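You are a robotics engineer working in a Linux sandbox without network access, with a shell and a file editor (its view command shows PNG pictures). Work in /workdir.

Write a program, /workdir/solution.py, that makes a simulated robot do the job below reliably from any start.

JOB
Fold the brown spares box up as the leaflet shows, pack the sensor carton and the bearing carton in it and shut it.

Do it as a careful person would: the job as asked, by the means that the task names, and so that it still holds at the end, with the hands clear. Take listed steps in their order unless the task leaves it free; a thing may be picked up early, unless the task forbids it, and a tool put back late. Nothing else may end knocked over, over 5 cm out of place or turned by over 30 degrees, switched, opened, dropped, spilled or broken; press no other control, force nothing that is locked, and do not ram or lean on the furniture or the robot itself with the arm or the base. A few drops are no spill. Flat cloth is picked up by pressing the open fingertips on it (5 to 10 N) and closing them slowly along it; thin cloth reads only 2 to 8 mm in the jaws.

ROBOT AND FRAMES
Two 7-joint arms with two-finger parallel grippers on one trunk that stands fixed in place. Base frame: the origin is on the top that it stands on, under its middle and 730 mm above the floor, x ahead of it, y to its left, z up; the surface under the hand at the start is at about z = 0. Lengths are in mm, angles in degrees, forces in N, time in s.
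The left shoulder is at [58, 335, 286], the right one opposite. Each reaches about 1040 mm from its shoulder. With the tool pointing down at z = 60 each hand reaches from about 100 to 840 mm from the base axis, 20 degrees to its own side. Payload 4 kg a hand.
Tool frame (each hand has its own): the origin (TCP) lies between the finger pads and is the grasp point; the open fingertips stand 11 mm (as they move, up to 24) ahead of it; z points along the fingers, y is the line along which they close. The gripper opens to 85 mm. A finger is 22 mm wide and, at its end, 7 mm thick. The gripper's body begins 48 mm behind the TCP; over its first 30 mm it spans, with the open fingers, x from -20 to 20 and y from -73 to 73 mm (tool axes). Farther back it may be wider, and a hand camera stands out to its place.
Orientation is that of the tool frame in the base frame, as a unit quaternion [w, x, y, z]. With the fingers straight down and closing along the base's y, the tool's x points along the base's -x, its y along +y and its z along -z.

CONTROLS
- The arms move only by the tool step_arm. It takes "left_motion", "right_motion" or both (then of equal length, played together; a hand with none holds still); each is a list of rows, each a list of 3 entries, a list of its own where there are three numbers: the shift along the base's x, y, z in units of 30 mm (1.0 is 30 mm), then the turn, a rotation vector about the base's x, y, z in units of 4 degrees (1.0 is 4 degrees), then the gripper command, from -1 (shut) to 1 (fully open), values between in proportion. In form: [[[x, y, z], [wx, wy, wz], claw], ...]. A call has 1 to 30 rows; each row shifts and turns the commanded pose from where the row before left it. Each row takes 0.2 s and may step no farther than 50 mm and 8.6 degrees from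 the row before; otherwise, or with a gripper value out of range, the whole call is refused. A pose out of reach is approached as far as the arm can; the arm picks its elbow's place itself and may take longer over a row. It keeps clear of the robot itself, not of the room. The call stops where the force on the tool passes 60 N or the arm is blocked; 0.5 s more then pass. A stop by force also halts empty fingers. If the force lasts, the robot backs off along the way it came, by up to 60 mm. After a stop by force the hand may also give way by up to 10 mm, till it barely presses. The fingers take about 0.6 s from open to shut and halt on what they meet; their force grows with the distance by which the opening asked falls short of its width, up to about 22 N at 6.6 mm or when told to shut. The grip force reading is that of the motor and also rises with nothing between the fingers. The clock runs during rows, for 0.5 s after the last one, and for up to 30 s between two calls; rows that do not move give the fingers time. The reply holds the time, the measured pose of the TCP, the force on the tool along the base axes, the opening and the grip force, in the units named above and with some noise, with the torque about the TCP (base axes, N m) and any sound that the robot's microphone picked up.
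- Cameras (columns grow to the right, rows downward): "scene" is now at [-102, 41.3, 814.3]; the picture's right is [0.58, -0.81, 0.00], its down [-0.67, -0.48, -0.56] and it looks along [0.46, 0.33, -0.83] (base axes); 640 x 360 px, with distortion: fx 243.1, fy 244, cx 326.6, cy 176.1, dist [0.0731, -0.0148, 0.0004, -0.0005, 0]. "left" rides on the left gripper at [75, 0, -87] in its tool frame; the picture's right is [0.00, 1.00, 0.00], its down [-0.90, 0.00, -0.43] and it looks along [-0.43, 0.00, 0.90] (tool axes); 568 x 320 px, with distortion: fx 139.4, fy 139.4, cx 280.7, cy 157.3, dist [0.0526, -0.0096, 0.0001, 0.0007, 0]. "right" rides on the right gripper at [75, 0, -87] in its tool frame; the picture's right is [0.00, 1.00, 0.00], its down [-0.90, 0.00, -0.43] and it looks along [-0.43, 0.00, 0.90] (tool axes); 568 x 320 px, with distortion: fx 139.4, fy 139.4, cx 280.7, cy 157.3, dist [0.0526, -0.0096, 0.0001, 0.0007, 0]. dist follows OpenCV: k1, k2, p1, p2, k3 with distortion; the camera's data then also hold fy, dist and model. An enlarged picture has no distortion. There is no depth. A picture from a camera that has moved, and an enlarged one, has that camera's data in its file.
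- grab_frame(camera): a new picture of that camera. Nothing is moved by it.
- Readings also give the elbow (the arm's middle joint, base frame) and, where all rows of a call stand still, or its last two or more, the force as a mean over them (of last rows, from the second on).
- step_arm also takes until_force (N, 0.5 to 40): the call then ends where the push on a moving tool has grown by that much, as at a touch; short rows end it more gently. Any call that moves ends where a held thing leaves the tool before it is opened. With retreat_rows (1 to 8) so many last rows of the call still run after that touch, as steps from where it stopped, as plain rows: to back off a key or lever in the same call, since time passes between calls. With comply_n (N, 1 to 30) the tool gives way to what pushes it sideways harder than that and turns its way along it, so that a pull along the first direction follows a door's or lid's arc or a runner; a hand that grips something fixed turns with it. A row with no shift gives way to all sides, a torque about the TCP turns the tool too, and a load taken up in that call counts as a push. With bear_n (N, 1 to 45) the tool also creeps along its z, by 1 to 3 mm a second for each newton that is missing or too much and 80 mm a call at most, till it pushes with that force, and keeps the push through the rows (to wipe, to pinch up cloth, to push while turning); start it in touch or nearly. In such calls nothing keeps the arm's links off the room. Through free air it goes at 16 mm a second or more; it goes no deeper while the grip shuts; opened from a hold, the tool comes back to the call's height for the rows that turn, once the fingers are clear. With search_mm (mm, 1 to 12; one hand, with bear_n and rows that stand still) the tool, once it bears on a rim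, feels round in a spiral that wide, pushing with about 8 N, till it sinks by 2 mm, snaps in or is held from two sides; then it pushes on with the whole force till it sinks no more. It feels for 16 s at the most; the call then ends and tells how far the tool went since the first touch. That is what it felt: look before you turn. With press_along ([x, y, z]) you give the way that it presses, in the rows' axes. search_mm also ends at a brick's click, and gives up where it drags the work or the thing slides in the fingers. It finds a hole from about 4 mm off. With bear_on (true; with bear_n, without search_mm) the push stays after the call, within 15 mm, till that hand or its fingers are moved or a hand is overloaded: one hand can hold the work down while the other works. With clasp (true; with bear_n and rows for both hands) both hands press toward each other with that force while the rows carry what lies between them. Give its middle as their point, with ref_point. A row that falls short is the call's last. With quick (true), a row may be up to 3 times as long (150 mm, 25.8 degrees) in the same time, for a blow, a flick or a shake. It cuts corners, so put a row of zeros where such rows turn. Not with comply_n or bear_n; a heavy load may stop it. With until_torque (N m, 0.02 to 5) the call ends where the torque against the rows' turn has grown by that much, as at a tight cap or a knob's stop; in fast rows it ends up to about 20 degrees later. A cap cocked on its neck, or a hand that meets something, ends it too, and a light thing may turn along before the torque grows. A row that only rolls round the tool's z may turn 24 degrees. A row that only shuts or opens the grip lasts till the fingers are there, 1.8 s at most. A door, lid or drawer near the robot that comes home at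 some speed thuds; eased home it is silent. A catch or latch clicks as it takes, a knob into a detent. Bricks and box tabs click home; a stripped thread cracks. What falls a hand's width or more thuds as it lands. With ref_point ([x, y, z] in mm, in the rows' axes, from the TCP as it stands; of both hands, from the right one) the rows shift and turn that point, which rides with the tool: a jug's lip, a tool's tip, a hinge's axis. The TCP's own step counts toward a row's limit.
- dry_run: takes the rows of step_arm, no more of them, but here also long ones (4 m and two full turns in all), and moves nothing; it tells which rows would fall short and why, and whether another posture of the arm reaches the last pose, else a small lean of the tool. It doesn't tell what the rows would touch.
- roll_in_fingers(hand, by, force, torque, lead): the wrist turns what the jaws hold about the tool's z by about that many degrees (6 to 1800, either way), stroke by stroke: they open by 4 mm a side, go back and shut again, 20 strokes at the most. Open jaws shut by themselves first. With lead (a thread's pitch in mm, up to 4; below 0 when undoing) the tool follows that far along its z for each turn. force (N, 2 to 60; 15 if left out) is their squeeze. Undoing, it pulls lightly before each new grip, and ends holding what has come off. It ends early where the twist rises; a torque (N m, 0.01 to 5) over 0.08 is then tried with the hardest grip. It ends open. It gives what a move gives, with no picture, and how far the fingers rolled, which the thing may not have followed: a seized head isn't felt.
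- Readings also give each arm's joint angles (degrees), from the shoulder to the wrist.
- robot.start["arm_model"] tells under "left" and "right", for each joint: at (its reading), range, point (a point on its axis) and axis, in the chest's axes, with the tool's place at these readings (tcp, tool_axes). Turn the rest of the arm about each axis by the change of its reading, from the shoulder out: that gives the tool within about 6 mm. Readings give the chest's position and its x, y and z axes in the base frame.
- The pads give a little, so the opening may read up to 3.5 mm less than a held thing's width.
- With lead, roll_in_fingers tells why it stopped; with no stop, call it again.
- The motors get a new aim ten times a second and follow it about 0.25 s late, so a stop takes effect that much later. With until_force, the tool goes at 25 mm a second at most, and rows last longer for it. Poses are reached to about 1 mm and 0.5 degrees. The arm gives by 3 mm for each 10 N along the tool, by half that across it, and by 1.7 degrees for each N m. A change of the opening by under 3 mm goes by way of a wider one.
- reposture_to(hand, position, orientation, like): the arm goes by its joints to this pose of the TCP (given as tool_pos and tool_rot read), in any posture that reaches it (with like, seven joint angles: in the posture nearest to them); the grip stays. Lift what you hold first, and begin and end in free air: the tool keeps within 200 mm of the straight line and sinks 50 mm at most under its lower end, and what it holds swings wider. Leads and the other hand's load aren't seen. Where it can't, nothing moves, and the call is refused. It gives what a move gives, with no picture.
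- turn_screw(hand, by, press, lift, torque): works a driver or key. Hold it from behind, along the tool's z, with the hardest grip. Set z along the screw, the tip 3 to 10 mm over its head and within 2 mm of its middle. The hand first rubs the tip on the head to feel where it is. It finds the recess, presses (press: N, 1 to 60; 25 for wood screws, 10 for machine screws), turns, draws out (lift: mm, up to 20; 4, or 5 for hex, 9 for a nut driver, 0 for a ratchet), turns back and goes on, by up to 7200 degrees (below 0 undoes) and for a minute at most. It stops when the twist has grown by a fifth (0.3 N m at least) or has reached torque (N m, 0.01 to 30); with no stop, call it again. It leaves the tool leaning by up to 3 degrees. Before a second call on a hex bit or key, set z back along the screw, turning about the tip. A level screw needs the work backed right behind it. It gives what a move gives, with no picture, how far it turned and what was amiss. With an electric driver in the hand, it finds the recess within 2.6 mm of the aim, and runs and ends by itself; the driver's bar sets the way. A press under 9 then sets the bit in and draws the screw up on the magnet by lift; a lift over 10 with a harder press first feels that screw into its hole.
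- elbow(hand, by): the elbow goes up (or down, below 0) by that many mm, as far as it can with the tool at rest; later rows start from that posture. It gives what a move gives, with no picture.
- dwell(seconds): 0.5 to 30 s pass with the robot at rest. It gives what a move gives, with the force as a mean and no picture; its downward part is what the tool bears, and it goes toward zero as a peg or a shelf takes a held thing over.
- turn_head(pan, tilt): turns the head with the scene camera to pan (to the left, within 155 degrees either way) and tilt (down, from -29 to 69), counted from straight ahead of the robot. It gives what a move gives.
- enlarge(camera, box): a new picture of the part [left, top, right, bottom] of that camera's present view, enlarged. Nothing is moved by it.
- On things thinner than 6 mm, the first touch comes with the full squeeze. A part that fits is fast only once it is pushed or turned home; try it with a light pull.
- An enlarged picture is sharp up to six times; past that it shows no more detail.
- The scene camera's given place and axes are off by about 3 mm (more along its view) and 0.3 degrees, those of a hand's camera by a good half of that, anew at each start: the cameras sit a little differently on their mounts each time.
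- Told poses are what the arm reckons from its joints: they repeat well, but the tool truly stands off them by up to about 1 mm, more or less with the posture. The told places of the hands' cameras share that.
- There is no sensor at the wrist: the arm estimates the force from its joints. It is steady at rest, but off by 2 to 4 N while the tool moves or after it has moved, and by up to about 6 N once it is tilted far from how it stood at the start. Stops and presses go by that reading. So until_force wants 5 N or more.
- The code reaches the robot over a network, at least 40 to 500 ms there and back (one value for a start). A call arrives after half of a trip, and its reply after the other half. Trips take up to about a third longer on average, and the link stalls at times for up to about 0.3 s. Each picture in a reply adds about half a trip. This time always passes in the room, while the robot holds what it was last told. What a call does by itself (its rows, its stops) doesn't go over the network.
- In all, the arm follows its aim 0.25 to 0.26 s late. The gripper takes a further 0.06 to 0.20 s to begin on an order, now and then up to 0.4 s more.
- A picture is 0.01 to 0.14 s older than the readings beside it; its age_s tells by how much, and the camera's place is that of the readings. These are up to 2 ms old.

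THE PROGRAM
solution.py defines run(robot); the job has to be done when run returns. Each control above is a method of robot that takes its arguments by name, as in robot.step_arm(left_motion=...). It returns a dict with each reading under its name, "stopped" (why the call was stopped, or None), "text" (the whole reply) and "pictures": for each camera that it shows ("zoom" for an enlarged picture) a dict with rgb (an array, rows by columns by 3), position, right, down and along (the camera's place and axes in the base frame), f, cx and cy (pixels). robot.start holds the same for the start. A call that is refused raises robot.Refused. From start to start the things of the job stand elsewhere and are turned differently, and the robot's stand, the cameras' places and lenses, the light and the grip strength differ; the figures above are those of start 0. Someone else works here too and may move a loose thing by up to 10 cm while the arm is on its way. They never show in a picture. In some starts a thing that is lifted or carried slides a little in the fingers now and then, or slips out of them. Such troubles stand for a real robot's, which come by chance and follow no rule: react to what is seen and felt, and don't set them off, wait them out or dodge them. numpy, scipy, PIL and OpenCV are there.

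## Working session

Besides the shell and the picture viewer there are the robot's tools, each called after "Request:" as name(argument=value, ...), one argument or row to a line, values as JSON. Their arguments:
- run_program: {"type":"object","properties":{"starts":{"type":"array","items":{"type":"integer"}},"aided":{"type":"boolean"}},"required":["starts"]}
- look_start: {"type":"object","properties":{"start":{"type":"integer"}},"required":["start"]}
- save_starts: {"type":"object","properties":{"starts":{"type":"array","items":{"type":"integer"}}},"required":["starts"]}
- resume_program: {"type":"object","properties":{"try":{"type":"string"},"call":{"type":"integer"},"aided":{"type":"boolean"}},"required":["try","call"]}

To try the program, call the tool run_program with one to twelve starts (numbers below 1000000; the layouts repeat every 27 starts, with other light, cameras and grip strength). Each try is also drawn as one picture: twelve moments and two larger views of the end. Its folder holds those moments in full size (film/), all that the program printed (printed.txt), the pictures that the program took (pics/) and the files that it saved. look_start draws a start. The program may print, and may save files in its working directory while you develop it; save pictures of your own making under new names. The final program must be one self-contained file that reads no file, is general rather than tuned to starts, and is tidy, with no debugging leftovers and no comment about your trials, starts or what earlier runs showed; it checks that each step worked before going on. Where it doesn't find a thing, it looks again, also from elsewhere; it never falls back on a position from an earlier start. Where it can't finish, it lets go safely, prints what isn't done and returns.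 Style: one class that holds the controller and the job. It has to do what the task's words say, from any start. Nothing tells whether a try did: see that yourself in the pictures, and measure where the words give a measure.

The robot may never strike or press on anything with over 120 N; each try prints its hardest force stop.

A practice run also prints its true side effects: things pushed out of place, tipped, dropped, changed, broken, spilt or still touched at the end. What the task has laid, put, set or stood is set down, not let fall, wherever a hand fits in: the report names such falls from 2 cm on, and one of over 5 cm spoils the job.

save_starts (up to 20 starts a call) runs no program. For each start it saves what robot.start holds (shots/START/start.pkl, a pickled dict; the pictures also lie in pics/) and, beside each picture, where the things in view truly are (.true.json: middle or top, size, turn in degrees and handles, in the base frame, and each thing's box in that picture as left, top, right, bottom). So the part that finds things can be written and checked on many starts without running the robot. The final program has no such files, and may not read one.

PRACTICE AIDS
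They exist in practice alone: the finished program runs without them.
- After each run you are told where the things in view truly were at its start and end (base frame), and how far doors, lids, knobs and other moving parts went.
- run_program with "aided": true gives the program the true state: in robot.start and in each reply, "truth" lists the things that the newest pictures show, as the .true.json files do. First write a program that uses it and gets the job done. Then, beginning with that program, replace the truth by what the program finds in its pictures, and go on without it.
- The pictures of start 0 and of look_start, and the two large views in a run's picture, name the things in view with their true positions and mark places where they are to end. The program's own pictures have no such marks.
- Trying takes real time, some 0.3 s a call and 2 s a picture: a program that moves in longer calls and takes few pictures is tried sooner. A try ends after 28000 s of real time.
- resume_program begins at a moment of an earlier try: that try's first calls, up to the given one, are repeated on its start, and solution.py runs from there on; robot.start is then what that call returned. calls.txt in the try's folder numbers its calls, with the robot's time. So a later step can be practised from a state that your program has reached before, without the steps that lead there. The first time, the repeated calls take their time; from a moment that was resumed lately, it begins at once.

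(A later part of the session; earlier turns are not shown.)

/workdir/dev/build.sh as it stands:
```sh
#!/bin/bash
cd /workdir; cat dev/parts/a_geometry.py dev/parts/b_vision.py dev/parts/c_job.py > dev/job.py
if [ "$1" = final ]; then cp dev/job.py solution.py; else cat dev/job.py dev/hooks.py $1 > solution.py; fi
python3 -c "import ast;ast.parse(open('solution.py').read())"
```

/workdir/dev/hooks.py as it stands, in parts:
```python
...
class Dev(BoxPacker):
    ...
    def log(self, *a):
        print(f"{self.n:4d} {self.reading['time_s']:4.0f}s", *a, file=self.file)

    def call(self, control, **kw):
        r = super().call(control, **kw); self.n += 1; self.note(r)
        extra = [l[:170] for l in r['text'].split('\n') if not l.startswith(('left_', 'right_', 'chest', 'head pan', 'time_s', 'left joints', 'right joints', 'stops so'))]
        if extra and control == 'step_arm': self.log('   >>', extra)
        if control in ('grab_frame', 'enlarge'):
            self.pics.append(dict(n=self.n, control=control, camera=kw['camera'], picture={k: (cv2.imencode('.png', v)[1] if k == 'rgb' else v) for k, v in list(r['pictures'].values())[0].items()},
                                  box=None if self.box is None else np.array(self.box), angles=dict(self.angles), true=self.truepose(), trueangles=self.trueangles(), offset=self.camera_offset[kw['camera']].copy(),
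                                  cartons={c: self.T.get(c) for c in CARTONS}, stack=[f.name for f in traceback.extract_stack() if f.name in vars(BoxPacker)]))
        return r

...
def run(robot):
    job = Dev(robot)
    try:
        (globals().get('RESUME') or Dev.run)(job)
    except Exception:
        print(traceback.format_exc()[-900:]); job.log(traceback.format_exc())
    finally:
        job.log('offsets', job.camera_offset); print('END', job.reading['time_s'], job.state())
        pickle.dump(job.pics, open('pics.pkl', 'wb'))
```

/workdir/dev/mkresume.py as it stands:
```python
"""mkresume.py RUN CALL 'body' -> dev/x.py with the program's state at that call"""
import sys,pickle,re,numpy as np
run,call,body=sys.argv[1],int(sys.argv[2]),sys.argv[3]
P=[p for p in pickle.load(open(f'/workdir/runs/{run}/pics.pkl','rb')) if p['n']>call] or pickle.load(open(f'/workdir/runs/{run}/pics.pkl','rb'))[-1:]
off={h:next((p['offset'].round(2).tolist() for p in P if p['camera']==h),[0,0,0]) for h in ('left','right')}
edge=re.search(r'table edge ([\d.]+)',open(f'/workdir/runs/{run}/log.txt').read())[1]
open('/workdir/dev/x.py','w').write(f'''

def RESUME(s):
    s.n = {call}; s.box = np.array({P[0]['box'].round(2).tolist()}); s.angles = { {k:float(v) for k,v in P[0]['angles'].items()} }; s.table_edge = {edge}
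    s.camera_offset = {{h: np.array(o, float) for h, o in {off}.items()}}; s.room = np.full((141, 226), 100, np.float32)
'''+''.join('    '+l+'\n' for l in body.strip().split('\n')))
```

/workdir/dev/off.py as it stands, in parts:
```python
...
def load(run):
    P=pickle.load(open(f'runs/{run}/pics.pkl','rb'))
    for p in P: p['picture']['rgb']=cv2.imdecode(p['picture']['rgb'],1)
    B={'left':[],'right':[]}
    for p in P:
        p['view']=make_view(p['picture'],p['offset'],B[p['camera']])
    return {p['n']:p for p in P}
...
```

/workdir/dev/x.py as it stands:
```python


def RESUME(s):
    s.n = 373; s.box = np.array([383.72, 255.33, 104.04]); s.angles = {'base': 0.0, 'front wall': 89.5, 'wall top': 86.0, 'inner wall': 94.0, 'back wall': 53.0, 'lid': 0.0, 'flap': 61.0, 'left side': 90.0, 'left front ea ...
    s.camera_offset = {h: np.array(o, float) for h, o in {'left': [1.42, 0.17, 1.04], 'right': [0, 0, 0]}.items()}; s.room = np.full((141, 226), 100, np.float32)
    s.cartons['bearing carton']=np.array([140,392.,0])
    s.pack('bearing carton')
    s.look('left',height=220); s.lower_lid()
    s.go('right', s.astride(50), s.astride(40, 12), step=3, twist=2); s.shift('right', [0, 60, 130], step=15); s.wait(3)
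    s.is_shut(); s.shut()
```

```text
truly, at the end (base frame, mm): brown spares box middle [391.0, 261.0, 2.0], turned 106.0 degrees; sensor carton middle [417.0, 265.0, 13.0], turned -75.0 degrees; brown spares box inside top [390.0, 260.0, 3.0], turned 106.0 degrees; bearing carton middle [365.0, 251.0, 13.0], turned -75.0 degrees; brown spares box right lid wing middle [366.0, 335.0, 30.0], turned to 101.2 degrees (shut 90.0, open 0.0); brown spares box right side middle [368.0, 344.0, 25.0], turned to 90.4 degrees (shut 90.0, open 0.0); brown spares box right back ear middle [314.0, 301.0, 25.0], turned to 89.4 degrees (shut 90.0, open 0.0); brown spares box lid middle [385.0, 259.0, 48.0], turned to 93.3 degrees (shut 90.0, open 0.0); brown spares box back wall middle [326.0, 242.0, 25.0], turned to 87.4 degrees (shut 90.0, open 0.0); brown spares box wall top middle [453.0, 278.0, 49.0], turned to 87.5 degrees (shut 90.0, open 0.0); brown spares box lid flap middle [445.0, 275.0, 28.0], turned to 86.3 degrees (shut 90.0, open 0.0); brown spares box inner wall middle [449.0, 277.0, 26.0], turned to 91.7 degrees (shut 90.0, open 0.0); brown spares box front wall middle [456.0, 279.0, 25.0], turned to 89.4 degrees (shut 90.0, open 0.0); brown spares box left lid wing middle [409.0, 182.0, 30.0], turned to 94.1 degrees (shut 90.0, open 0.0); brown spares box left side middle [415.0, 177.0, 25.0], turned to 89.5 degrees (shut 90.0, open 0.0); brown spares box left back ear middle [346.0, 186.0, 25.0], turned to 89.4 degrees (shut 90.0, open 0.0)
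truly, parts that move: brown spares box left side turns from 90 (shut) to 0 (open) degrees: 0 at the start, -0.1 to 159.2 on the way, 89.5 at the end; brown spares box left front ear turns from 90 (shut) to 0 (open) degrees: -0 at the start, -73.3 to 142.9 on the way, 89.6 at the end; brown spares box left back ear turns from 90 (shut) to 0 (open) degrees: 0 at the start, -73.3 to 143.8 on the way, 89.4 at the end; brown spares box left lid wing turns from 90 (shut) to 0 (open) degrees: 0 at the start, 0 to 172 on the way, 94.1 at the end; brown spares box front wall turns from 90 (shut) to 0 (open) degrees: -0 at the start, -0 to 90.7 on the way, 89.4 at the end; brown spares box wall top turns from 90 (shut) to 0 (open) degrees: -0 at the start, -0 to 97.6 on the way, 87.5 at the end; brown spares box right side turns from 90 (shut) to 0 (open) degrees: 0 at the start, 0 to 159.7 on the way, 90.4 at the end; brown spares box right front ear turns from 90 (shut) to 0 (open) degrees: -0 at the start, -74.8 to 137.2 on the way, 89.6 at the end
The box is folded, packed and shut.
END 732.2 FW=89 WT=88 IW=92 BW=87 LID=93 FLA=86 LS=90 LFE=90 LBE=89 LW=101 RS=90 RFE=90 RBE=89 RW=94 @[391.4 260.6 105.6] t0

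start 50: the program ran to its end; ended at 903 s after 442 calls; force stops 0; side effects: none; picture: runs/049_start50/film.png
truly, at the start (base frame, mm): brown spares box middle [308.0, 391.0, 2.0], turned 118.0 degrees; sensor carton middle [215.0, 590.0, 10.0], turned 35.0 degrees; brown spares box inside top [306.0, 390.0, 3.0], turned 118.0 degrees; bearing carton middle [78.0, 609.0, 10.0], turned 136.0 degrees; orange t-shirt middle [265.0, -102.0, 13.0], its own corners (two of the hem, then the upper outer ends) [[434.0, 63.0, 16.0], [442.0, -277.0, 8.0], [223.0, -230.0, 1.0], [125.0, 86.0, 5.0]], the middle of its top edge [162.0, -194.0, 2.0], 55% lying open; brown spares box left back ear middle [280.0, 252.0, 2.0], turned to 0.0 degrees (shut 90.0, open 0.0); brown spares box left side middle [359.0, 293.0, 2.0], turned to 0.0 degrees (shut 90.0, open 0.0); brown spares box left lid wing middle [196.0, 220.0, 2.0], turned to 0.0 degrees (shut 90.0, open 0.0); grey plug middle [109.0, 782.0, 6.0], turned 90.0 degrees; green plug middle [64.0, 791.0, 6.0], turned -90.0 degrees; yellow plug middle [154.0, 795.0, 6.0], turned -90.0 degrees; brown spares box left front ear middle [441.0, 336.0, 2.0], turned to -0.0 degrees (shut 90.0, open 0.0); blue plug middle [199.0, 785.0, 6.0], turned -90.0 degrees; box leaflet middle [-143.0, 449.0, 133.0], turned 92.0 degrees; brown spares box back wall middle [228.0, 349.0, 2.0], turned to -0.0 degrees (shut 90.0, open 0.0); brown spares box lid middle [153.0, 309.0, 2.0], turned to -0.0 degrees (shut 90.0, open 0.0)
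truly, at the end (base frame, mm): brown spares box middle [402.0, 256.0, 2.0], turned 111.0 degrees; sensor carton middle [423.0, 263.0, 13.0], turned -70.0 degrees; brown spares box inside top [401.0, 255.0, 3.0], turned 111.0 degrees; bearing carton middle [376.0, 244.0, 13.0], turned 110.0 degrees; brown spares box right lid wing middle [370.0, 328.0, 32.0], turned to 100.8 degrees (shut 90.0, open 0.0); brown spares box right side middle [371.0, 336.0, 25.0], turned to 90.3 degrees (shut 90.0, open 0.0); brown spares box right back ear middle [322.0, 289.0, 25.0], turned to 89.4 degrees (shut 90.0, open 0.0); brown spares box lid middle [396.0, 253.0, 49.0], turned to 92.0 degrees (shut 90.0, open 0.0); brown spares box back wall middle [339.0, 231.0, 25.0], turned to 87.3 degrees (shut 90.0, open 0.0); brown spares box wall top middle [462.0, 279.0, 48.0], turned to 91.2 degrees (shut 90.0, open 0.0); brown spares box lid flap middle [454.0, 276.0, 31.0], turned to 87.5 degrees (shut 90.0, open 0.0); brown spares box inner wall middle [458.0, 277.0, 25.0], turned to 87.9 degrees (shut 90.0, open 0.0); brown spares box front wall middle [465.0, 280.0, 25.0], turned to 89.4 degrees (shut 90.0, open 0.0); brown spares box left lid wing middle [428.0, 179.0, 32.0], turned to 93.9 degrees (shut 90.0, open 0.0); brown spares box left side middle [434.0, 175.0, 25.0], turned to 89.5 degrees (shut 90.0, open 0.0); brown spares box left back ear middle [365.0, 177.0, 25.0], turned to 89.4 degrees (shut 90.0, open 0.0)
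truly, parts that move: brown spares box left back ear turns from 90 (shut) to 0 (open) degrees: 0 at the start, -73.2 to 141 on the way, 89.4 at the end; brown spares box left side turns from 90 (shut) to 0 (open) degrees: 0 at the start, 0 to 159.2 on the way, 89.5 at the end; brown spares box left lid wing turns from 90 (shut) to 0 (open) degrees: 0 at the start, 0 to 172 on the way, 93.9 at the end; brown spares box left front ear turns from 90 (shut) to 0 (open) degrees: -0 at the start, -73.3 to 142.9 on the way, 89.6 at the end; brown spares box back wall turns from 90 (shut) to 0 (open) degrees: -0 at the start, -0.2 to 90.6 on the way, 87.3 at the end; brown spares box lid turns from 90 (shut) to 0 (open) degrees: -0 at the start, -1.7 to 92 on the way, 92 at the end; brown spares box right front ear turns from 90 (shut) to 0 (open) degrees: -0 at the start, -74.8 to 142.2 on the way, 89.6 at the end; brown spares box right side turns from 90 (shut) to 0 (open) degrees: 0 at the start, 0 to 159.7 on the way, 90.3 at the end
The box is folded, packed and shut.
END 902.1 FW=89 WT=91 IW=88 BW=87 LID=92 FLA=88 LS=90 LFE=90 LBE=89 LW=101 RS=90 RFE=90 RBE=89 RW=94 @[402.4 255.8 111.2] t0

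start 51: the program ran to its end; ended at 626 s after 335 calls; force stops 0; side effects: none; picture: runs/049_start51/film.png
truly, at the start (base frame, mm): brown spares box middle [298.0, 419.0, 2.0], turned 115.0 degrees; sensor carton middle [373.0, 620.0, 10.0], turned 67.0 degrees; brown spares box inside top [297.0, 419.0, 3.0], turned 115.0 degrees; bearing carton middle [174.0, 605.0, 10.0], turned 67.0 degrees; orange t-shirt middle [265.0, -102.0, 13.0], its own corners (two of the hem, then the upper outer ends) [[434.0, 64.0, 16.0], [442.0, -277.0, 8.0], [223.0, -230.0, 1.0], [125.0, 86.0, 5.0]], the middle of its top edge [162.0, -194.0, 2.0], 55% lying open; grey plug middle [109.0, 782.0, 6.0], turned 90.0 degrees; green plug middle [64.0, 791.0, 6.0], turned -90.0 degrees; yellow plug middle [154.0, 795.0, 6.0], turned -90.0 degrees; blue plug middle [199.0, 785.0, 6.0], turned -90.0 degrees; brown spares box left back ear middle [263.0, 282.0, 2.0], turned to 0.0 degrees (shut 90.0, open 0.0); brown spares box left side middle [345.0, 319.0, 2.0], turned to 0.0 degrees (shut 90.0, open 0.0); brown spares box left lid wing middle [179.0, 254.0, 2.0], turned to 0.0 degrees (shut 90.0, open 0.0); brown spares box right back ear middle [170.0, 481.0, 2.0], turned to 0.0 degrees (shut 90.0, open 0.0); box leaflet middle [-133.0, 435.0, 133.0], turned 87.0 degrees; brown spares box right side middle [252.0, 519.0, 2.0], turned to 0.0 degrees (shut 90.0, open 0.0); brown spares box right lid wing middle [95.0, 434.0, 2.0], turned to 0.0 degrees (shut 90.0, open 0.0)
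truly, at the end (base frame, mm): brown spares box middle [392.0, 255.0, 2.0], turned 106.0 degrees; sensor carton middle [416.0, 263.0, 13.0], turned 105.0 degrees; brown spares box inside top [390.0, 255.0, 3.0], turned 106.0 degrees; bearing carton middle [364.0, 248.0, 13.0], turned -75.0 degrees; brown spares box right lid wing middle [366.0, 330.0, 30.0], turned to 100.9 degrees (shut 90.0, open 0.0); brown spares box right side middle [368.0, 338.0, 25.0], turned to 90.4 degrees (shut 90.0, open 0.0); brown spares box right back ear middle [314.0, 296.0, 25.0], turned to 89.4 degrees (shut 90.0, open 0.0); brown spares box lid middle [385.0, 253.0, 47.0], turned to 93.5 degrees (shut 90.0, open 0.0); brown spares box back wall middle [326.0, 237.0, 25.0], turned to 87.4 degrees (shut 90.0, open 0.0); brown spares box wall top middle [453.0, 272.0, 49.0], turned to 88.8 degrees (shut 90.0, open 0.0); brown spares box lid flap middle [445.0, 270.0, 27.0], turned to 86.1 degrees (shut 90.0, open 0.0); brown spares box inner wall middle [449.0, 271.0, 26.0], turned to 90.4 degrees (shut 90.0, open 0.0); brown spares box front wall middle [456.0, 273.0, 25.0], turned to 89.4 degrees (shut 90.0, open 0.0); brown spares box left lid wing middle [409.0, 177.0, 30.0], turned to 97.1 degrees (shut 90.0, open 0.0); brown spares box left side middle [415.0, 171.0, 25.0], turned to 89.4 degrees (shut 90.0, open 0.0); brown spares box left back ear middle [347.0, 180.0, 25.0], turned to 89.4 degrees (shut 90.0, open 0.0)
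truly, parts that move: brown spares box left back ear turns from 90 (shut) to 0 (open) degrees: 0 at the start, -74.1 to 140.7 on the way, 89.4 at the end; brown spares box left side turns from 90 (shut) to 0 (open) degrees: 0 at the start, -0.1 to 159.4 on the way, 89.4 at the end; brown spares box left lid wing turns from 90 (shut) to 0 (open) degrees: 0 at the start, 0 to 172 on the way, 97.1 at the end; brown spares box right back ear turns from 90 (shut) to 0 (open) degrees: 0 at the start, -74.8 to 153.8 on the way, 89.4 at the end; brown spares box right side turns from 90 (shut) to 0 (open) degrees: 0 at the start, 0 to 159.7 on the way, 90.4 at the end; brown spares box right lid wing turns from 90 (shut) to 0 (open) degrees: 0 at the start, 0 to 172 on the way, 100.9 at the end; brown spares box front wall turns from 90 (shut) to 0 (open) degrees: -0 at the start, -0 to 90.6 on the way, 89.4 at the end; brown spares box right front ear turns from 90 (shut) to 0 (open) degrees: -0 at the start, -74.9 to 144.6 on the way, 89.6 at the end
The box is folded, packed and shut.
END 625.7 FW=89 WT=89 IW=90 BW=87 LID=94 FLA=86 LS=90 LFE=90 LBE=89 LW=101 RS=89 RFE=90 RBE=89 RW=97 @[391.8 255.  105.8] t0

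start 52: the program ran to its end; ended at 640 s after 358 calls; force stops 0; side effects: none; picture: runs/049_start52/film.png
truly, at the start (base frame, mm): brown spares box middle [233.0, 223.0, 2.0], turned 139.0 degrees; sensor carton middle [359.0, 444.0, 10.0], turned 22.0 degrees; brown spares box inside top [232.0, 222.0, 3.0], turned 139.0 degrees; bearing carton middle [361.0, 539.0, 10.0], turned -98.0 degrees; brown spares box left back ear middle [258.0, 83.0, 2.0], turned to -0.0 degrees (shut 90.0, open 0.0); brown spares box left side middle [316.0, 151.0, 2.0], turned to -0.0 degrees (shut 90.0, open 0.0); brown spares box left lid wing middle [192.0, 23.0, 3.0], turned to 0.0 degrees (shut 90.0, open 0.0); brown spares box left front ear middle [377.0, 221.0, 2.0], turned to -0.0 degrees (shut 90.0, open 0.0); yellow plug middle [154.0, 695.0, 6.0], turned -90.0 degrees; blue plug middle [199.0, 685.0, 6.0], turned -90.0 degrees; grey plug middle [109.0, 682.0, 6.0], turned 90.0 degrees; brown spares box back wall middle [174.0, 155.0, 2.0], turned to 0.4 degrees (shut 90.0, open 0.0); green plug middle [64.0, 691.0, 6.0], turned -90.0 degrees; orange t-shirt middle [265.0, -202.0, 13.0], its own corners (two of the hem, then the upper outer ends) [[434.0, -37.0, 15.0], [442.0, -377.0, 8.0], [223.0, -330.0, 1.0], [125.0, -13.0, 7.0]], the middle of its top edge [162.0, -294.0, 2.0], 55% lying open; brown spares box lid middle [119.0, 90.0, 3.0], turned to 0.3 degrees (shut 90.0, open 0.0); brown spares box front wall middle [292.0, 292.0, 2.0], turned to -0.0 degrees (shut 90.0, open 0.0)
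truly, at the end (base frame, mm): brown spares box middle [391.0, 258.0, 2.0], turned 107.0 degrees; sensor carton middle [413.0, 262.0, 13.0], turned 106.0 degrees; brown spares box inside top [390.0, 257.0, 3.0], turned 107.0 degrees; bearing carton middle [364.0, 249.0, 13.0], turned -74.0 degrees; brown spares box right lid wing middle [365.0, 332.0, 31.0], turned to 100.9 degrees (shut 90.0, open 0.0); brown spares box right side middle [367.0, 340.0, 25.0], turned to 90.8 degrees (shut 90.0, open 0.0); brown spares box right back ear middle [313.0, 297.0, 25.0], turned to 89.4 degrees (shut 90.0, open 0.0); brown spares box lid middle [385.0, 256.0, 48.0], turned to 93.2 degrees (shut 90.0, open 0.0); brown spares box back wall middle [326.0, 238.0, 25.0], turned to 87.4 degrees (shut 90.0, open 0.0); brown spares box wall top middle [452.0, 276.0, 49.0], turned to 88.7 degrees (shut 90.0, open 0.0); brown spares box lid flap middle [444.0, 273.0, 28.0], turned to 86.4 degrees (shut 90.0, open 0.0); brown spares box inner wall middle [449.0, 275.0, 26.0], turned to 90.5 degrees (shut 90.0, open 0.0); brown spares box front wall middle [455.0, 277.0, 25.0], turned to 89.4 degrees (shut 90.0, open 0.0); brown spares box left lid wing middle [410.0, 179.0, 30.0], turned to 94.3 degrees (shut 90.0, open 0.0); brown spares box left side middle [416.0, 174.0, 25.0], turned to 89.3 degrees (shut 90.0, open 0.0); brown spares box left back ear middle [348.0, 182.0, 25.0], turned to 89.4 degrees (shut 90.0, open 0.0)
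truly, parts that move: brown spares box left back ear turns from 90 (shut) to 0 (open) degrees: -0 at the start, -73.2 to 141 on the way, 89.4 at the end; brown spares box left side turns from 90 (shut) to 0 (open) degrees: -0 at the start, -0 to 159.2 on the way, 89.3 at the end; brown spares box left lid wing turns from 90 (shut) to 0 (open) degrees: 0 at the start, 0 to 172 on the way, 94.3 at the end; brown spares box left front ear turns from 90 (shut) to 0 (open) degrees: -0 at the start, -73.2 to 151.6 on the way, 89.6 at the end; brown spares box back wall turns from 90 (shut) to 0 (open) degrees: 0.4 at the start, -0.2 to 90.6 on the way, 87.4 at the end; brown spares box lid turns from 90 (shut) to 0 (open) degrees: 0.3 at the start, -1 to 93.2 on the way, 93.2 at the end; brown spares box front wall turns from 90 (shut) to 0 (open) degrees: -0 at the start, -0 to 90.7 on the way, 89.4 at the end; brown spares box inner wall turns from 90 (shut) to 0 (open) degrees: 0 at the start, -0.3 to 109.6 on the way, 90.5 at the end
The box is folded, packed and shut.
END 639.6 FW=89 WT=89 IW=90 BW=87 LID=93 FLA=86 LS=91 LFE=90 LBE=89 LW=101 RS=89 RFE=90 RBE=89 RW=94 @[391.2 258.  106.5] t0

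start 53: the program ran to its end; ended at 626 s after 338 calls; force stops 0; side effects: none; picture: runs/049_start53/film.png
truly, at the start (base frame, mm): brown spares box middle [245.0, 416.0, 2.0], turned 79.0 degrees; sensor carton middle [368.0, 609.0, 10.0], turned -178.0 degrees; brown spares box inside top [244.0, 416.0, 3.0], turned 79.0 degrees; bearing carton middle [191.0, 590.0, 10.0], turned -96.0 degrees; orange t-shirt middle [265.0, -102.0, 13.0], its own corners (two of the hem, then the upper outer ends) [[434.0, 63.0, 16.0], [442.0, -277.0, 8.0], [223.0, -230.0, 1.0], [125.0, 86.0, 5.0]], the middle of its top edge [162.0, -194.0, 2.0], 55% lying open; blue plug middle [199.0, 785.0, 6.0], turned -90.0 degrees; brown spares box right back ear middle [179.0, 541.0, 2.0], turned to 0.0 degrees (shut 90.0, open 0.0); brown spares box left front ear middle [315.0, 290.0, 2.0], turned to -0.0 degrees (shut 90.0, open 0.0); grey plug middle [109.0, 782.0, 6.0], turned 90.0 degrees; yellow plug middle [154.0, 795.0, 6.0], turned -90.0 degrees; brown spares box right lid wing middle [90.0, 548.0, 2.0], turned to 0.0 degrees (shut 90.0, open 0.0); green plug middle [64.0, 791.0, 6.0], turned -90.0 degrees; brown spares box right side middle [267.0, 524.0, 2.0], turned to 0.0 degrees (shut 90.0, open 0.0); brown spares box left side middle [224.0, 308.0, 2.0], turned to 0.0 degrees (shut 90.0, open 0.0); brown spares box back wall middle [157.0, 433.0, 2.0], turned to -0.0 degrees (shut 90.0, open 0.0); brown spares box lid middle [73.0, 450.0, 2.0], turned to -0.0 degrees (shut 90.0, open 0.0)
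truly, at the end (base frame, mm): brown spares box middle [391.0, 257.0, 2.0], turned 105.0 degrees; sensor carton middle [416.0, 261.0, 13.0], turned 105.0 degrees; brown spares box inside top [389.0, 257.0, 3.0], turned 105.0 degrees; bearing carton middle [364.0, 247.0, 13.0], turned -76.0 degrees; brown spares box right lid wing middle [366.0, 332.0, 31.0], turned to 100.8 degrees (shut 90.0, open 0.0); brown spares box right side middle [369.0, 341.0, 25.0], turned to 90.5 degrees (shut 90.0, open 0.0); brown spares box right back ear middle [314.0, 299.0, 25.0], turned to 89.4 degrees (shut 90.0, open 0.0); brown spares box lid middle [384.0, 255.0, 48.0], turned to 93.0 degrees (shut 90.0, open 0.0); brown spares box back wall middle [326.0, 240.0, 25.0], turned to 87.4 degrees (shut 90.0, open 0.0); brown spares box wall top middle [452.0, 274.0, 49.0], turned to 91.0 degrees (shut 90.0, open 0.0); brown spares box lid flap middle [444.0, 272.0, 29.0], turned to 86.6 degrees (shut 90.0, open 0.0); brown spares box inner wall middle [449.0, 273.0, 25.0], turned to 88.2 degrees (shut 90.0, open 0.0); brown spares box front wall middle [456.0, 275.0, 25.0], turned to 89.4 degrees (shut 90.0, open 0.0); brown spares box left lid wing middle [408.0, 179.0, 31.0], turned to 96.2 degrees (shut 90.0, open 0.0); brown spares box left side middle [414.0, 173.0, 25.0], turned to 89.4 degrees (shut 90.0, open 0.0); brown spares box left back ear middle [345.0, 183.0, 25.0], turned to 89.4 degrees (shut 90.0, open 0.0)
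truly, parts that move: brown spares box right back ear turns from 90 (shut) to 0 (open) degrees: 0 at the start, -74.9 to 150.9 on the way, 89.4 at the end; brown spares box left front ear turns from 90 (shut) to 0 (open) degrees: -0 at the start, -73.5 to 144.3 on the way, 89.6 at the end; brown spares box right lid wing turns from 90 (shut) to 0 (open) degrees: 0 at the start, 0 to 172 on the way, 100.8 at the end; brown spares box right side turns from 90 (shut) to 0 (open) degrees: 0 at the start, 0 to 159.7 on the way, 90.5 at the end; brown spares box left side turns from 90 (shut) to 0 (open) degrees: 0 at the start, -0.1 to 159.2 on the way, 89.4 at the end; brown spares box back wall turns from 90 (shut) to 0 (open) degrees: -0 at the start, -0.2 to 90.6 on the way, 87.4 at the end; brown spares box lid turns from 90 (shut) to 0 (open) degrees: -0 at the start, -1.7 to 93 on the way, 93 at the end; brown spares box right front ear turns from 90 (shut) to 0 (open) degrees: -0 at the start, -74.9 to 138.9 on the way, 89.6 at the end
The box is folded, packed and shut.
END 625.8 FW=89 WT=91 IW=88 BW=87 LID=93 FLA=87 LS=90 LFE=90 LBE=89 LW=101 RS=89 RFE=90 RBE=89 RW=96 @[391.  257.2 104.8] t0
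```

```bash
cd /workdir; cp -r dev/parts dev/parts_049; for k in "drag" "roll_front" "sweep" "fold_ear" "lift_lid" "pick" "draw_out" "put" "is_shut" "pinch"; do echo -n "$k: "; for f in runs/049_start*/log.txt; do echo -n "$(grep -c "s $k " $f) "; done; echo; done; ls -d runs/049* | tr '\n' ' '; echo; grep -H ">>" runs/049_start*/log.txt | sed 's/.*>> //' | sed 's/[0-9.]\+/N/g' | cut -c1-130 | sort | uniq -c | sort -rn | head; grep -H "FAILED" runs/049_start*/log.txt | cut -c1-70; grep -H "moved .* carton" runs/049_start*/log.txt | cut -c6-140
```

```text
drag: 1 2 1 1 1 2 2 3 2 2 
roll_front: 1 1 1 2 1 2 1 1 1 2 
sweep: 5 6 5 5 5 5 5 5 5 5 
fold_ear: 4 4 4 4 4 4 4 4 4 4 
lift_lid: 1 1 1 1 1 1 1 1 1 1 
pick: 2 3 3 2 2 2 2 3 2 3 
draw_out: 0 1 1 0 0 0 0 0 0 0 
put: 2 3 3 2 2 2 2 2 2 2 
is_shut: 1 1 1 1 1 3 1 1 1 1 
pinch: 2 2 2 2 2 2 2 2 2 2 
runs/049_start43 runs/049_start44 runs/049_start47 runs/049_start48 runs/049_start49 runs/049_start50 runs/049_start51 runs/049_start52 runs/049_start53 runs/049_start57 
     20 ["stopped in row N (left hand): the force on the tool changed by as much as was asked; the commanded pose now lies on the row's li
     19 ['stopped in row N (left hand): the held thing left the tool; the commanded pose is now the measured one']
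     14 ['right hand out of reach, approached as far as the arm can: row N (row N: the arm would meet the other arm; short by N mm and N d
     10 ['heard: click, click']
      2 ['the right wrist leant on something, up to N N']
      1 ['stopped in row N (right hand): the held thing left the tool; the commanded pose is now the measured one']
      1 ["right hand out of reach, approached as far as the arm can: row N (row N: the arm would meet the robot's body; short by N mm and 
049_start44/log.txt: 315  682s    moved bearing carton [184.0, 515.0, 10.0] [278.0, 515.0, 10.0] ['run', 'pack']
049_start47/log.txt: 299  593s    moved bearing carton [274.0, 456.0, 10.0] [317.0, 456.0, 10.0] ['run', 'pack']
049_start57/log.txt: 298  642s    moved sensor carton [299.0, 611.0, 10.0] [348.0, 567.0, 10.0] ['run', 'pack']
049_start57/log.txt: 299  644s    moved sensor carton [348.0, 567.0, 10.0] [369.0, 548.0, 10.0] ['run', 'pack']
```

```bash
cd /workdir && grep -A70 "s raise_back_wall" runs/049_start50/log.txt | sed 's/ | .*@/ @/; s/r:F.*w0.0//' | cut -c1-150 | grep -v "fit left" | head -34; grep "best_place" runs/049_start50/log.txt | tail -2 | cut -c1-60
```

```text
 301  582s raise_back_wall -> None l:F[ 0.4 -0.5 -0.6] w30.4  @[384.4 256.6 105.1] t0
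 306  588s    carton sensor carton err [-0.7  0.4] 0.1 true [215.0, 590.0, 10.0] 0 in box [366.   76.7  10. ]
 312  597s pick sensor carton . -> True l:F[-0.5 -1.4  2.9] w70.6  @[384.4 256.6 105.1] t0
 316  609s    >> ["stopped in row 10 (left hand): the force on the tool changed by as much as was asked; the commanded pose now lies on the row's line
 318  613s put sensor carton -> None l:F[-1.2 -0.5 -1.9] w84.2  @[384.4 256.6 105.1] t0
 323  621s    carton sensor carton err [-0.9  0.2] -0.2 true [405.0, 262.0, 13.0] 0 in box [ -0.2 -21.3  13. ]
 328  630s    carton bearing carton err [-0.9  0.1] -0.1 true [78.0, 609.0, 10.0] 0 in box [420.1 204.   10. ]
 334  638s pick bearing carton . -> True l:F[-0.1 -1.5  0.4] w49.9  @[384.4 256.6 105.1] t0
 338  651s    >> ["stopped in row 10 (left hand): the force on the tool changed by as much as was asked; the commanded pose now lies on the row's line
 340  655s put bearing carton -> None l:F[ 0.2 -1.4  0. ] w62.0  @[384.4 256.6 105.1] t0
 345  663s    carton bearing carton err [-1.1 -0. ] -0.4 true [358.0, 248.0, 13.0] 0 in box [-1.4 27.7 13. ]
 351  675s    fit right err [-0.2  0.3 -0.3] share 0.96  @[384.4 256.6 105.1] t0
 355  691s    >> ['right hand out of reach, approached as far as the arm can: row 8 (row 8: the arm would meet the other arm; short by 3.0 mm and 7.0 
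 356  692s    >> ['right hand out of reach, approached as far as the arm can: row 1 (row 1: the arm would meet the other arm; short by 2.0 mm and 7.0 
 357  696s    >> ['right hand out of reach, approached as far as the arm can: row 13 (row 13: the arm would meet the other arm; short by 2.0 mm and 3.
 359  699s lower_lid -> None l:F[-0.2 -0.9  1.1] w85.0 r:F[ 0.2 -2.1  1.1] w85.0 @[384.  256.8 104.8] t0
 362  707s    >> ['the right wrist leant on something, up to 11 N']
 363  709s    >> ['the right wrist leant on something, up to 6 N']
 370  727s    >> ['right hand out of reach, approached as far as the arm can: row 9 (row 9: the arm would meet the other arm; short by 14.0 mm and 0.0
 370  727s tuck_flap -> None l:F[0.1 0.4 0. ] w85.0 r:F[-0.1 -1.4 -1.5] w85.0 @[389.6 257.4 105.1] t0
 372  732s    >> ['right hand out of reach, approached as far as the arm can: row 1 (row 1: the arm would meet the other arm; short by 34.0 mm and 0.0
 375  735s    fit right err [-0.6  0.3 -0.1] share 0.86 {'BW': 50, 'LID': 25, 'FLA': 60, 'LW': 95, 'RW': 95} @[389.2 255.8 106.3] t0
 377  740s is_shut -> False l:F[ 2.2 -0.4  0.2] w0.0  @[389.2 255.8 106.3] t0
 383  755s    fit right err [-0.5 -0.4 -0.4] share 0.96  @[389.2 255.8 106.3] t0
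 387  772s    >> ['right hand out of reach, approached as far as the arm can: row 9 (row 9: the arm would meet the other arm; short by 2.0 mm and 5.0 
 388  773s    >> ['right hand out of reach, approached as far as the arm can: row 1 (row 1: the arm would meet the other arm; short by 1.0 mm and 7.0 
 391  779s lower_lid -> None l:F[-0.3 -0.9  0.6] w85.0 r:F[-2.1 -2.2  0.5] w86.2 @[389.6 256.  106.1] t0
 396  790s    >> ['stopped in row 2 (right hand): the held thing left the tool; the commanded pose is now the measured one']
 403  807s    >> ['right hand out of reach, approached as far as the arm can: row 4 (row 4: the arm would meet the other arm; short by 14.0 mm and 0.0
 403  807s tuck_flap -> None l:F[0.7 0.  0.9] w85.0 r:F[ 0.9  0.1 -1.4] w85.0 @[392.6 258.4 107.1] t0
 405  812s    >> ['right hand out of reach, approached as far as the arm can: row 1 (row 1: the arm would meet the other arm; short by 45.0 mm and 0.0
 408  815s    fit right err [-0.  -0.2 -0.5] share 1.00 {'BW': 62, 'LID': 55} @[399.6 254.2 111.2] t0
 410  822s is_shut -> False l:F[ 0.5  1.2 -0.7] w0.0  @[399.8 254.2 111.3] t0
 416  836s    fit right err [-0.2  0.3  0. ] share 0.61  @[399.8 254.2 111.3] t0
 168  310s best_place . . . -> [400. 260.  92.] l:F[-0.7 -1.
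 273  512s best_place . . . 15 -> [385. 255. 105.] l:F[ 1.3 
```

```bash
cd /workdir && for s in 44 47; do echo == $s; grep -A70 "s raise_back_wall" runs/049_start$s/log.txt | sed 's/ | .*@/ @/; s/r:F.*w0.0//; s/@.*//' | cut -c1-135 | grep -v "fit left\|fit right" | head -17; done; head -c 600 runs/049_start50/calls.txt; echo; ls runs/049_start50/film; grep -c "out of reach" runs/049_start*/log.txt | tr '\n' ' '; grep -h "robot's body" runs/049_start*/log.txt | cut -c1-30
```

```text
== 44
 268  596s raise_back_wall -> None l:F[ 0.5  0.2 -0.4] w30.4  
 273  602s    carton sensor carton err [-0.9  2. ] -0.2 true [392.0, 507.0, 10.0] 0 in box [241.4 -74.1  10. ]
 279  612s pick sensor carton . -> True l:F[ 0.5 -1.7  2.7] w70.7  
 281  617s    >> ['stopped in row 10 (left hand): the held thing left the tool; the commanded pose is now the measured one']
 283  621s put sensor carton -> None l:F[-0.5  0.  -0.1] w84.7  
 291  632s    carton sensor carton err [-1.3  2. ] -0.4 true [377.0, 425.0, 10.0] 0 in box [166.2 -38.2  10. ]
 297  642s pick sensor carton . -> True l:F[-0.4  0.5  1.5] w70.3  
 300  650s    >> ["stopped in row 10 (left hand): the force on the tool changed by as much as was asked; the commanded pose now lies on
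 302  653s put sensor carton -> None l:F[-0.8 -1.7 -0.8] w84.4  
 307  662s    carton sensor carton err [-1.  2.] -0.3 true [405.0, 262.0, 13.0] 0 in box [  1.5 -22.8  13. ]
 312  672s    carton bearing carton err [-1.7  2.5] -0.1 true [184.0, 515.0, 10.0] 0 in box [303.4 124.7  10. ]
 315  682s    moved bearing carton [184.0, 515.0, 10.0] [278.0, 515.0, 10.0] ['run', 'pack']
 315  682s draw_out bearing carton . -> None l:F[-0.6  0.5 11.5] w0.0  
 320  690s    carton bearing carton err [-1.5  2.1] 0.3 true [278.0, 515.0, 10.0] 0 in box [278.9  33.9  10. ]
 326  702s pick bearing carton . -> True l:F[ 0.1  0.9 -0.8] w50.2  
 330  713s    >> ["stopped in row 10 (left hand): the force on the tool changed by as much as was asked; the commanded pose now lies on
 332  717s put bearing carton -> None l:F[ 0.2 -1.4  0.2] w61.9  
== 47
 252  515s raise_back_wall -> None l:F[-0.3 -2.8 -1.9] w30.4  
 257  521s    carton sensor carton err [ 2.4 -0.4] 0.5 true [373.0, 516.0, 10.0] 0 in box [252.7 -55.2  10. ]
 263  530s pick sensor carton . -> True l:F[ 0.2 -0.6  3.6] w70.4  
 267  539s    >> ["stopped in row 10 (left hand): the force on the tool changed by as much as was asked; the commanded pose now lies on
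 269  543s put sensor carton -> None l:F[ 1.7 -1.5 -0.1] w84.3  
 274  551s    carton sensor carton err [ 2.1 -1.6] -0.0 true [407.0, 261.0, 13.0] 0 in box [ -2.4 -22.3  13. ]
 279  560s    carton bearing carton err [ 1.3 -0.9] 0.3 true [244.0, 548.0, 10.0] 0 in box [316.9  61.2  10. ]
 285  568s pick bearing carton . -> True l:F[ 1.6 -0.7  0.1] w50.0  
 286  572s    >> ['stopped in row 12 (left hand): the held thing left the tool; the commanded pose is now the measured one']
 288  576s put bearing carton -> None l:F[ 1.1 -2.2 -0.6] w62.4  
 296  586s    carton bearing carton err [ 1.6 -1.3] 0.5 true [274.0, 456.0, 10.0] 0 in box [220.2  56.   10. ]
 299  593s    moved bearing carton [274.0, 456.0, 10.0] [317.0, 456.0, 10.0] ['run', 'pack']
 299  593s draw_out bearing carton . -> None l:F[-1.  -2.6 12.4] w0.0  
 304  601s    carton bearing carton err [ 2.1 -0.9] 0.3 true [316.0, 456.0, 10.0] 0 in box [209.4  15.4  10. ]
 310  610s pick bearing carton . -> True l:F[ 1.9 -1.5 -0.6] w50.0  
 314  619s    >> ["stopped in row 10 (left hand): the force on the tool changed by as much as was asked; the commanded pose now lies on
 316  622s put bearing carton -> None l:F[-0.4 -1.7 -0.8] w62.1  
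1 5.4 s step_arm
2 5.6 s grab_frame
3 6.0 s grab_frame
4 10.1 s enlarge
5 13.1 s step_arm
6 14.6 s step_arm
7 19.9 s step_arm
8 22.5 s step_arm
9 22.7 s grab_frame
10 23.1 s grab_frame
11 23.8 s enlarge
12 26.4 s step_arm
13 27.9 s step_arm
14 29.6 s step_arm
15 32.2 s step_arm
16 32.4 s grab_frame
17 32.8 s grab_frame
18 33.4 s enlarge
19 36.8 s step_arm
20 40.6 s step_arm
21 40.8 s grab_frame
22 44.1 s step_arm
23 44.3 s grab_frame
24 48.4 s step_arm
25 48.6 s grab_frame
26 50.4 s step_arm
27 50.7 s grab_frame
28 53.2 s step_arm
29 56.4 s step_arm
30 56.6 s grab_frame
31 62.1 s step_arm
32 6
00_0s.png
01_41s.png
02_68s.png
03_109s.png
04_154s.png
05_224s.png
06_278s.png
07_387s.png
08_542s.png
09_709s.png
10_789s.png
11_903s.png
runs/049_start43/log.txt:0 runs/049_start44/log.txt:0 runs/049_start47/log.txt:0 runs/049_start48/log.txt:1 runs/049_start49/log.txt:0 runs/049_start50/log.txt:12 runs/049_start51/log.txt:1 runs/049_start52/log.txt:0 runs/049_start53/log.txt:1 runs/049_start57/log.txt:0  269  506s    >> ["right hand 
```

View /workdir/runs/049_start50/film.png

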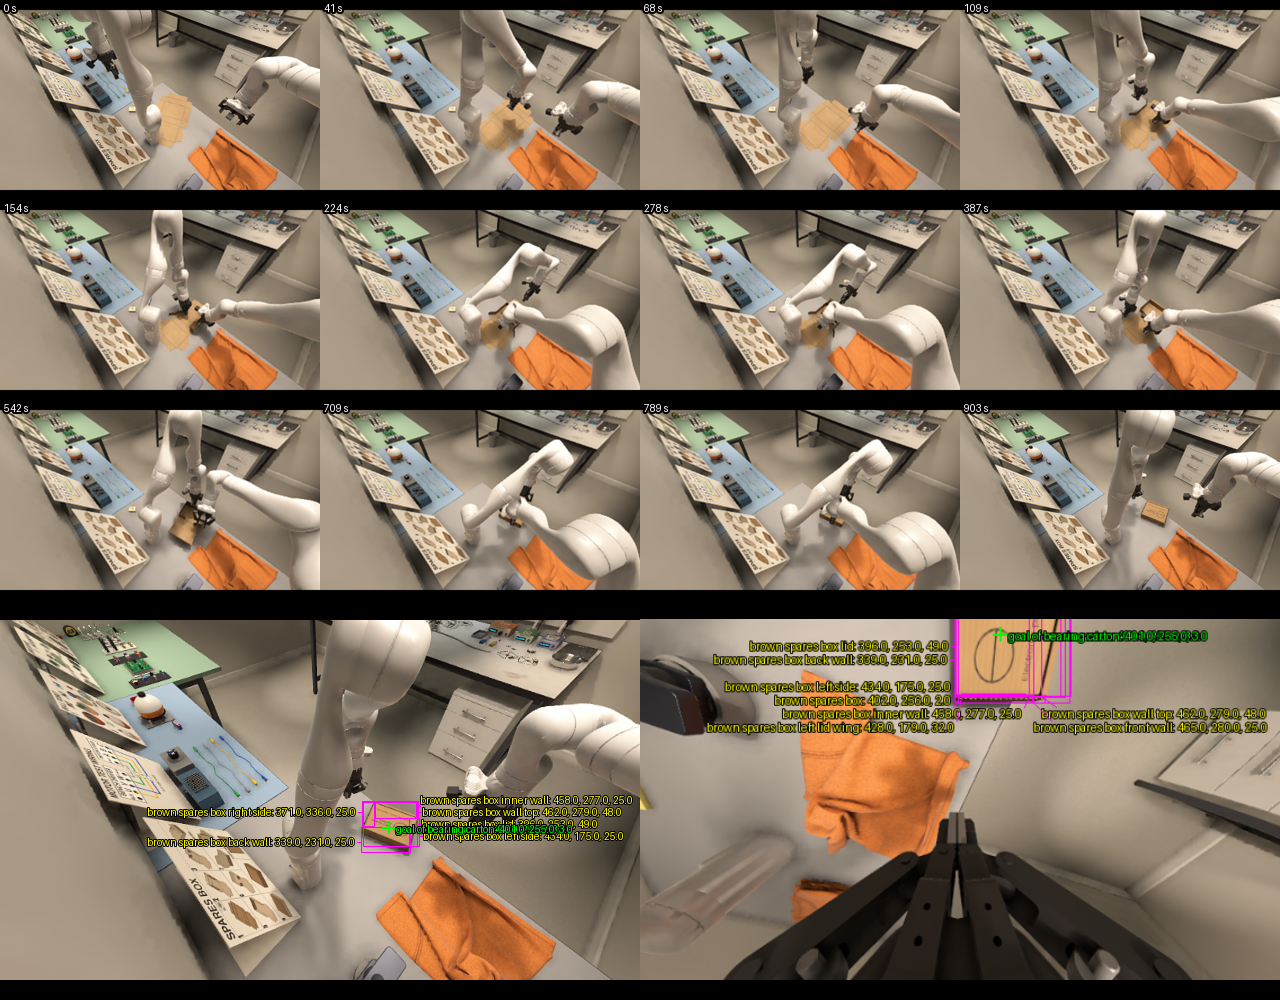

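```bash
cd /workdir && for s in 48 51 53; do grep -B1 -A2 "out of reach" runs/049_start$s/log.txt | sed 's/ | .*@/ @/; s/l:F.*w[0-9.]* //; s/approached as far as the arm can//' | cut -c1-170; echo; done; for s in 43 50; do grep -B3 -m1 "s lower_lid\|meet the other arm; short by 3.0 mm and 7" runs/049_start$s/log.txt | sed 's/ | .*@/ @/' | cut -c1-100; done; tail -1 runs/049_start50/log.txt; python3 - <<'E'
import pickle
for s in (11,23):
    r=pickle.load(open(f'/workdir/shots/{s}/start.pkl','rb')); print([k for k in r], r['chest position'] if 'chest position' in r else '')
E
```

```text
 254  468s sweep right . . 39 . 115 -> None @[403.6 266.8  92.2] t0
 255  470s    >> ['right hand out of reach, : row 3 (row 3: the arm would meet the other arm; short by 22.0 mm and 0.0 degrees)']
 258  474s    fit right err [0.1 0.6 0.3] share 0.96 {'FLA': 61} @[403.6 266.8  92.2] t0
 258  474s fold right flap . 39 . 115 . -> None @[403.6 266.8  92.2] t0

 229  408s sweep right . . 39 . 115 -> None @[402.8 257.6  91.3] t0
 230  409s    >> ['right hand out of reach, : row 3 (row 3: the arm would meet the other arm; short by 12.0 mm and 0.0 degrees)']
 233  414s    fit right err [ 0.7 -0.1  0. ] share 0.95 {'FLA': 61} @[402.8 257.6  91.3] t0
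 233  414s fold right flap . 39 . 115 . -> None @[402.8 257.6  91.3] t0

 232  410s sweep right . . 39 . 115 -> None @[401.8 259.4  92. ] t0
 233  412s    >> ['right hand out of reach, : row 3 (row 3: the arm would meet the other arm; short by 10.0 mm and 0.0 degrees)']
 236  416s    fit right err [-1.8 -1.6 -0.4] share 0.96 {'FLA': 61} @[401.8 259.4  92. ] t0
 236  416s fold right flap . 39 . 115 . -> None @[401.8 259.4  92. ] t0

 301  592s    carton bearing carton err [-1.5 -0.8] 0.4 true [355.0, 249.0, 13.0] 0 in box [ 0.9 27.
 303  597s    fit left err [-0.3  0.8 -0.6] share 0.93  @[382.  255.2 104.8] t0
 307  604s    fit right err [-0.2  2.4  1.3] share 0.83  @[382.  255.2 104.8] t0
 315  628s lower_lid -> None l:F[ 0.1  0.9 -0.3] w84.8 r:F[-0.2  1.5  0. ] w85.1 @[382.4 255.4 105.1
 345  663s    carton bearing carton err [-1.1 -0. ] -0.4 true [358.0, 248.0, 13.0] 0 in box [-1.4 27
 347  668s    fit left err [-0.2  1.  -1.1] share 0.93  @[384.4 256.6 105.1] t0
 351  675s    fit right err [-0.2  0.3 -0.3] share 0.96  @[384.4 256.6 105.1] t0
 355  691s    >> ['right hand out of reach, approached as far as the arm can: row 8 (row 8: the arm 
 442  902s offsets {'left': array([-0.1, -1.6,  2. ]), 'right': array([-0.2, -0.2,  2.8])}
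['stopped', 'text', 'time_s', 'left_tool_pos', 'left_tool_rot', 'left_force', 'left_ft_torque', 'left_gripper_width', 'left_grip_force', 'left_joint angles', 'left_elbow', 'right_tool_pos', 'right_tool_rot', 'right_force', 'right_ft_torque', 'right_gripper_width', 'right_grip_force', 'right_joint angles', 'right_elbow', 'chest position', 'chest axes', 'head pan, tilt', 'pictures', 'arm_model'] [0.2, -0.1, 285.7]
['stopped', 'text', 'time_s', 'left_tool_pos', 'left_tool_rot', 'left_force', 'left_ft_torque', 'left_gripper_width', 'left_grip_force', 'left_joint angles', 'left_elbow', 'right_tool_pos', 'right_tool_rot', 'right_force', 'right_ft_torque', 'right_gripper_width', 'right_grip_force', 'right_joint angles', 'right_elbow', 'chest position', 'chest axes', 'head pan, tilt', 'pictures', 'arm_model'] [-0.0, -0.2, 285.9]
```

```bash
cd /workdir && python3 - <<'E'
s=open('dev/hooks.py').read()
s=s.replace("""        if extra and control == 'step_arm': self.log('   >>', extra)
""","""        if extra and control in ('step_arm', 'elbow'): self.log('   >>', extra)
        if 'left_elbow' in r: self.records.append(dict(n=self.n, box=None if self.box is None else np.array(self.box), text=extra, stack=[f.name for f in traceback.extract_stack() if f.name in vars(BoxPacker)],
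                                                     **{k: r[k] for k in r if k.startswith(('left_', 'right_'))}))
""").replace("pickle.dump(job.pics, open('pics.pkl', 'wb'))","pickle.dump(job.pics, open('pics.pkl', 'wb')); pickle.dump(job.records, open('arms.pkl', 'wb'))")
open('dev/hooks.py','w').write(s)
E
python3 dev/mkresume.py 049_start50 347 "
s.travel({'left': s.at([0, -61, 62], attitude(-90, (0, -35)), [-FINGER_HALF_WIDTH, 0, finger_length(OPEN)], OPEN)})
s.call('elbow', hand='left', by=150)
s.call('elbow', hand='right', by=150)
s.lower_lid(); s.tuck_flap(); s.is_shut()
" && dev/build.sh dev/x.py
```

```text
(no output)
```

Request:
resume_program(
  try="049_start50",
  call=347,
  aided=true,
)

```text
start 50: the program ran to its end; ended at 739 s after 32 calls; force stops 0; side effects: none; picture: runs/050_start50/film.png
truly, at the start (base frame, mm): brown spares box middle [308.0, 391.0, 2.0], turned 118.0 degrees; sensor carton middle [215.0, 590.0, 10.0], turned 35.0 degrees; brown spares box inside top [306.0, 390.0, 3.0], turned 118.0 degrees; bearing carton middle [78.0, 609.0, 10.0], turned 136.0 degrees; orange t-shirt middle [265.0, -102.0, 13.0], its own corners (two of the hem, then the upper outer ends) [[434.0, 63.0, 16.0], [442.0, -277.0, 8.0], [223.0, -230.0, 1.0], [125.0, 86.0, 5.0]], the middle of its top edge [162.0, -194.0, 2.0], 55% lying open; brown spares box left back ear middle [280.0, 252.0, 2.0], turned to 0.0 degrees (shut 90.0, open 0.0); brown spares box left side middle [359.0, 293.0, 2.0], turned to 0.0 degrees (shut 90.0, open 0.0); brown spares box left lid wing middle [196.0, 220.0, 2.0], turned to 0.0 degrees (shut 90.0, open 0.0); grey plug middle [109.0, 782.0, 6.0], turned 90.0 degrees; green plug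 middle [64.0, 791.0, 6.0], turned -90.0 degrees; yellow plug middle [154.0, 795.0, 6.0], turned -90.0 degrees; brown spares box left front ear middle [441.0, 336.0, 2.0], turned to -0.0 degrees (shut 90.0, open 0.0); blue plug middle [199.0, 785.0, 6.0], turned -90.0 degrees; box leaflet middle [-143.0, 449.0, 133.0], turned 92.0 degrees; brown spares box back wall middle [228.0, 349.0, 2.0], turned to -0.0 degrees (shut 90.0, open 0.0); brown spares box lid middle [153.0, 309.0, 2.0], turned to -0.0 degrees (shut 90.0, open 0.0)
truly, at the end (base frame, mm): brown spares box middle [412.0, 229.0, 2.0], turned 114.0 degrees; sensor carton middle [430.0, 239.0, 13.0], turned -67.0 degrees; brown spares box inside top [410.0, 229.0, 3.0], turned 114.0 degrees; bearing carton middle [386.0, 218.0, 13.0], turned 113.0 degrees; brown spares box right lid wing middle [323.0, 276.0, 96.0], turned to 100.1 degrees (shut 90.0, open 0.0); brown spares box right side middle [377.0, 308.0, 25.0], turned to 90.4 degrees (shut 90.0, open 0.0); brown spares box lid flap middle [358.0, 205.0, 176.0], turned to -5.5 degrees (shut 90.0, open 0.0); brown spares box left lid wing middle [389.0, 131.0, 96.0], turned to 95.6 degrees (shut 90.0, open 0.0); brown spares box right back ear middle [329.0, 258.0, 25.0], turned to 87.5 degrees (shut 90.0, open 0.0); brown spares box lid middle [340.0, 197.0, 98.0], turned to 53.8 degrees (shut 90.0, open 0.0); brown spares box back wall middle [338.0, 196.0, 20.0], turned to 51.8 degrees (shut 90.0, open 0.0); brown spares box wall top middle [470.0, 256.0, 48.0], turned to 91.2 degrees (shut 90.0, open 0.0); brown spares box inner wall middle [466.0, 254.0, 25.0], turned to 87.9 degrees (shut 90.0, open 0.0); brown spares box left back ear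 middle [378.0, 148.0, 25.0], turned to 86.7 degrees (shut 90.0, open 0.0); brown spares box front wall middle [473.0, 257.0, 25.0], turned to 89.4 degrees (shut 90.0, open 0.0); brown spares box left side middle [448.0, 150.0, 25.0], turned to 89.5 degrees (shut 90.0, open 0.0)
truly, parts that move: brown spares box left back ear turns from 90 (shut) to 0 (open) degrees: 0 at the start, -73.2 to 141 on the way, 86.7 at the end; brown spares box left side turns from 90 (shut) to 0 (open) degrees: 0 at the start, 0 to 159.2 on the way, 89.5 at the end; brown spares box left lid wing turns from 90 (shut) to 0 (open) degrees: 0 at the start, 0 to 172 on the way, 95.6 at the end; brown spares box left front ear turns from 90 (shut) to 0 (open) degrees: -0 at the start, -73.3 to 142.9 on the way, 89.6 at the end; brown spares box back wall turns from 90 (shut) to 0 (open) degrees: -0 at the start, -0.2 to 90.6 on the way, 51.8 at the end; brown spares box lid turns from 90 (shut) to 0 (open) degrees: -0 at the start, -1.7 to 92.7 on the way, 53.8 at the end; brown spares box right front ear turns from 90 (shut) to 0 (open) degrees: -0 at the start, -74.8 to 142.2 on the way, 89.6 at the end; brown spares box right side turns from 90 (shut) to 0 (open) degrees: 0 at the start, 0 to 159.7 on the way, 90.4 at the end
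END 739.0 FW=89 WT=91 IW=88 BW=52 LID=54 FLA=-6 LS=90 LFE=90 LBE=88 LW=100 RS=90 RFE=90 RBE=87 RW=96 @[412.2 229.4 114.3] t0
```

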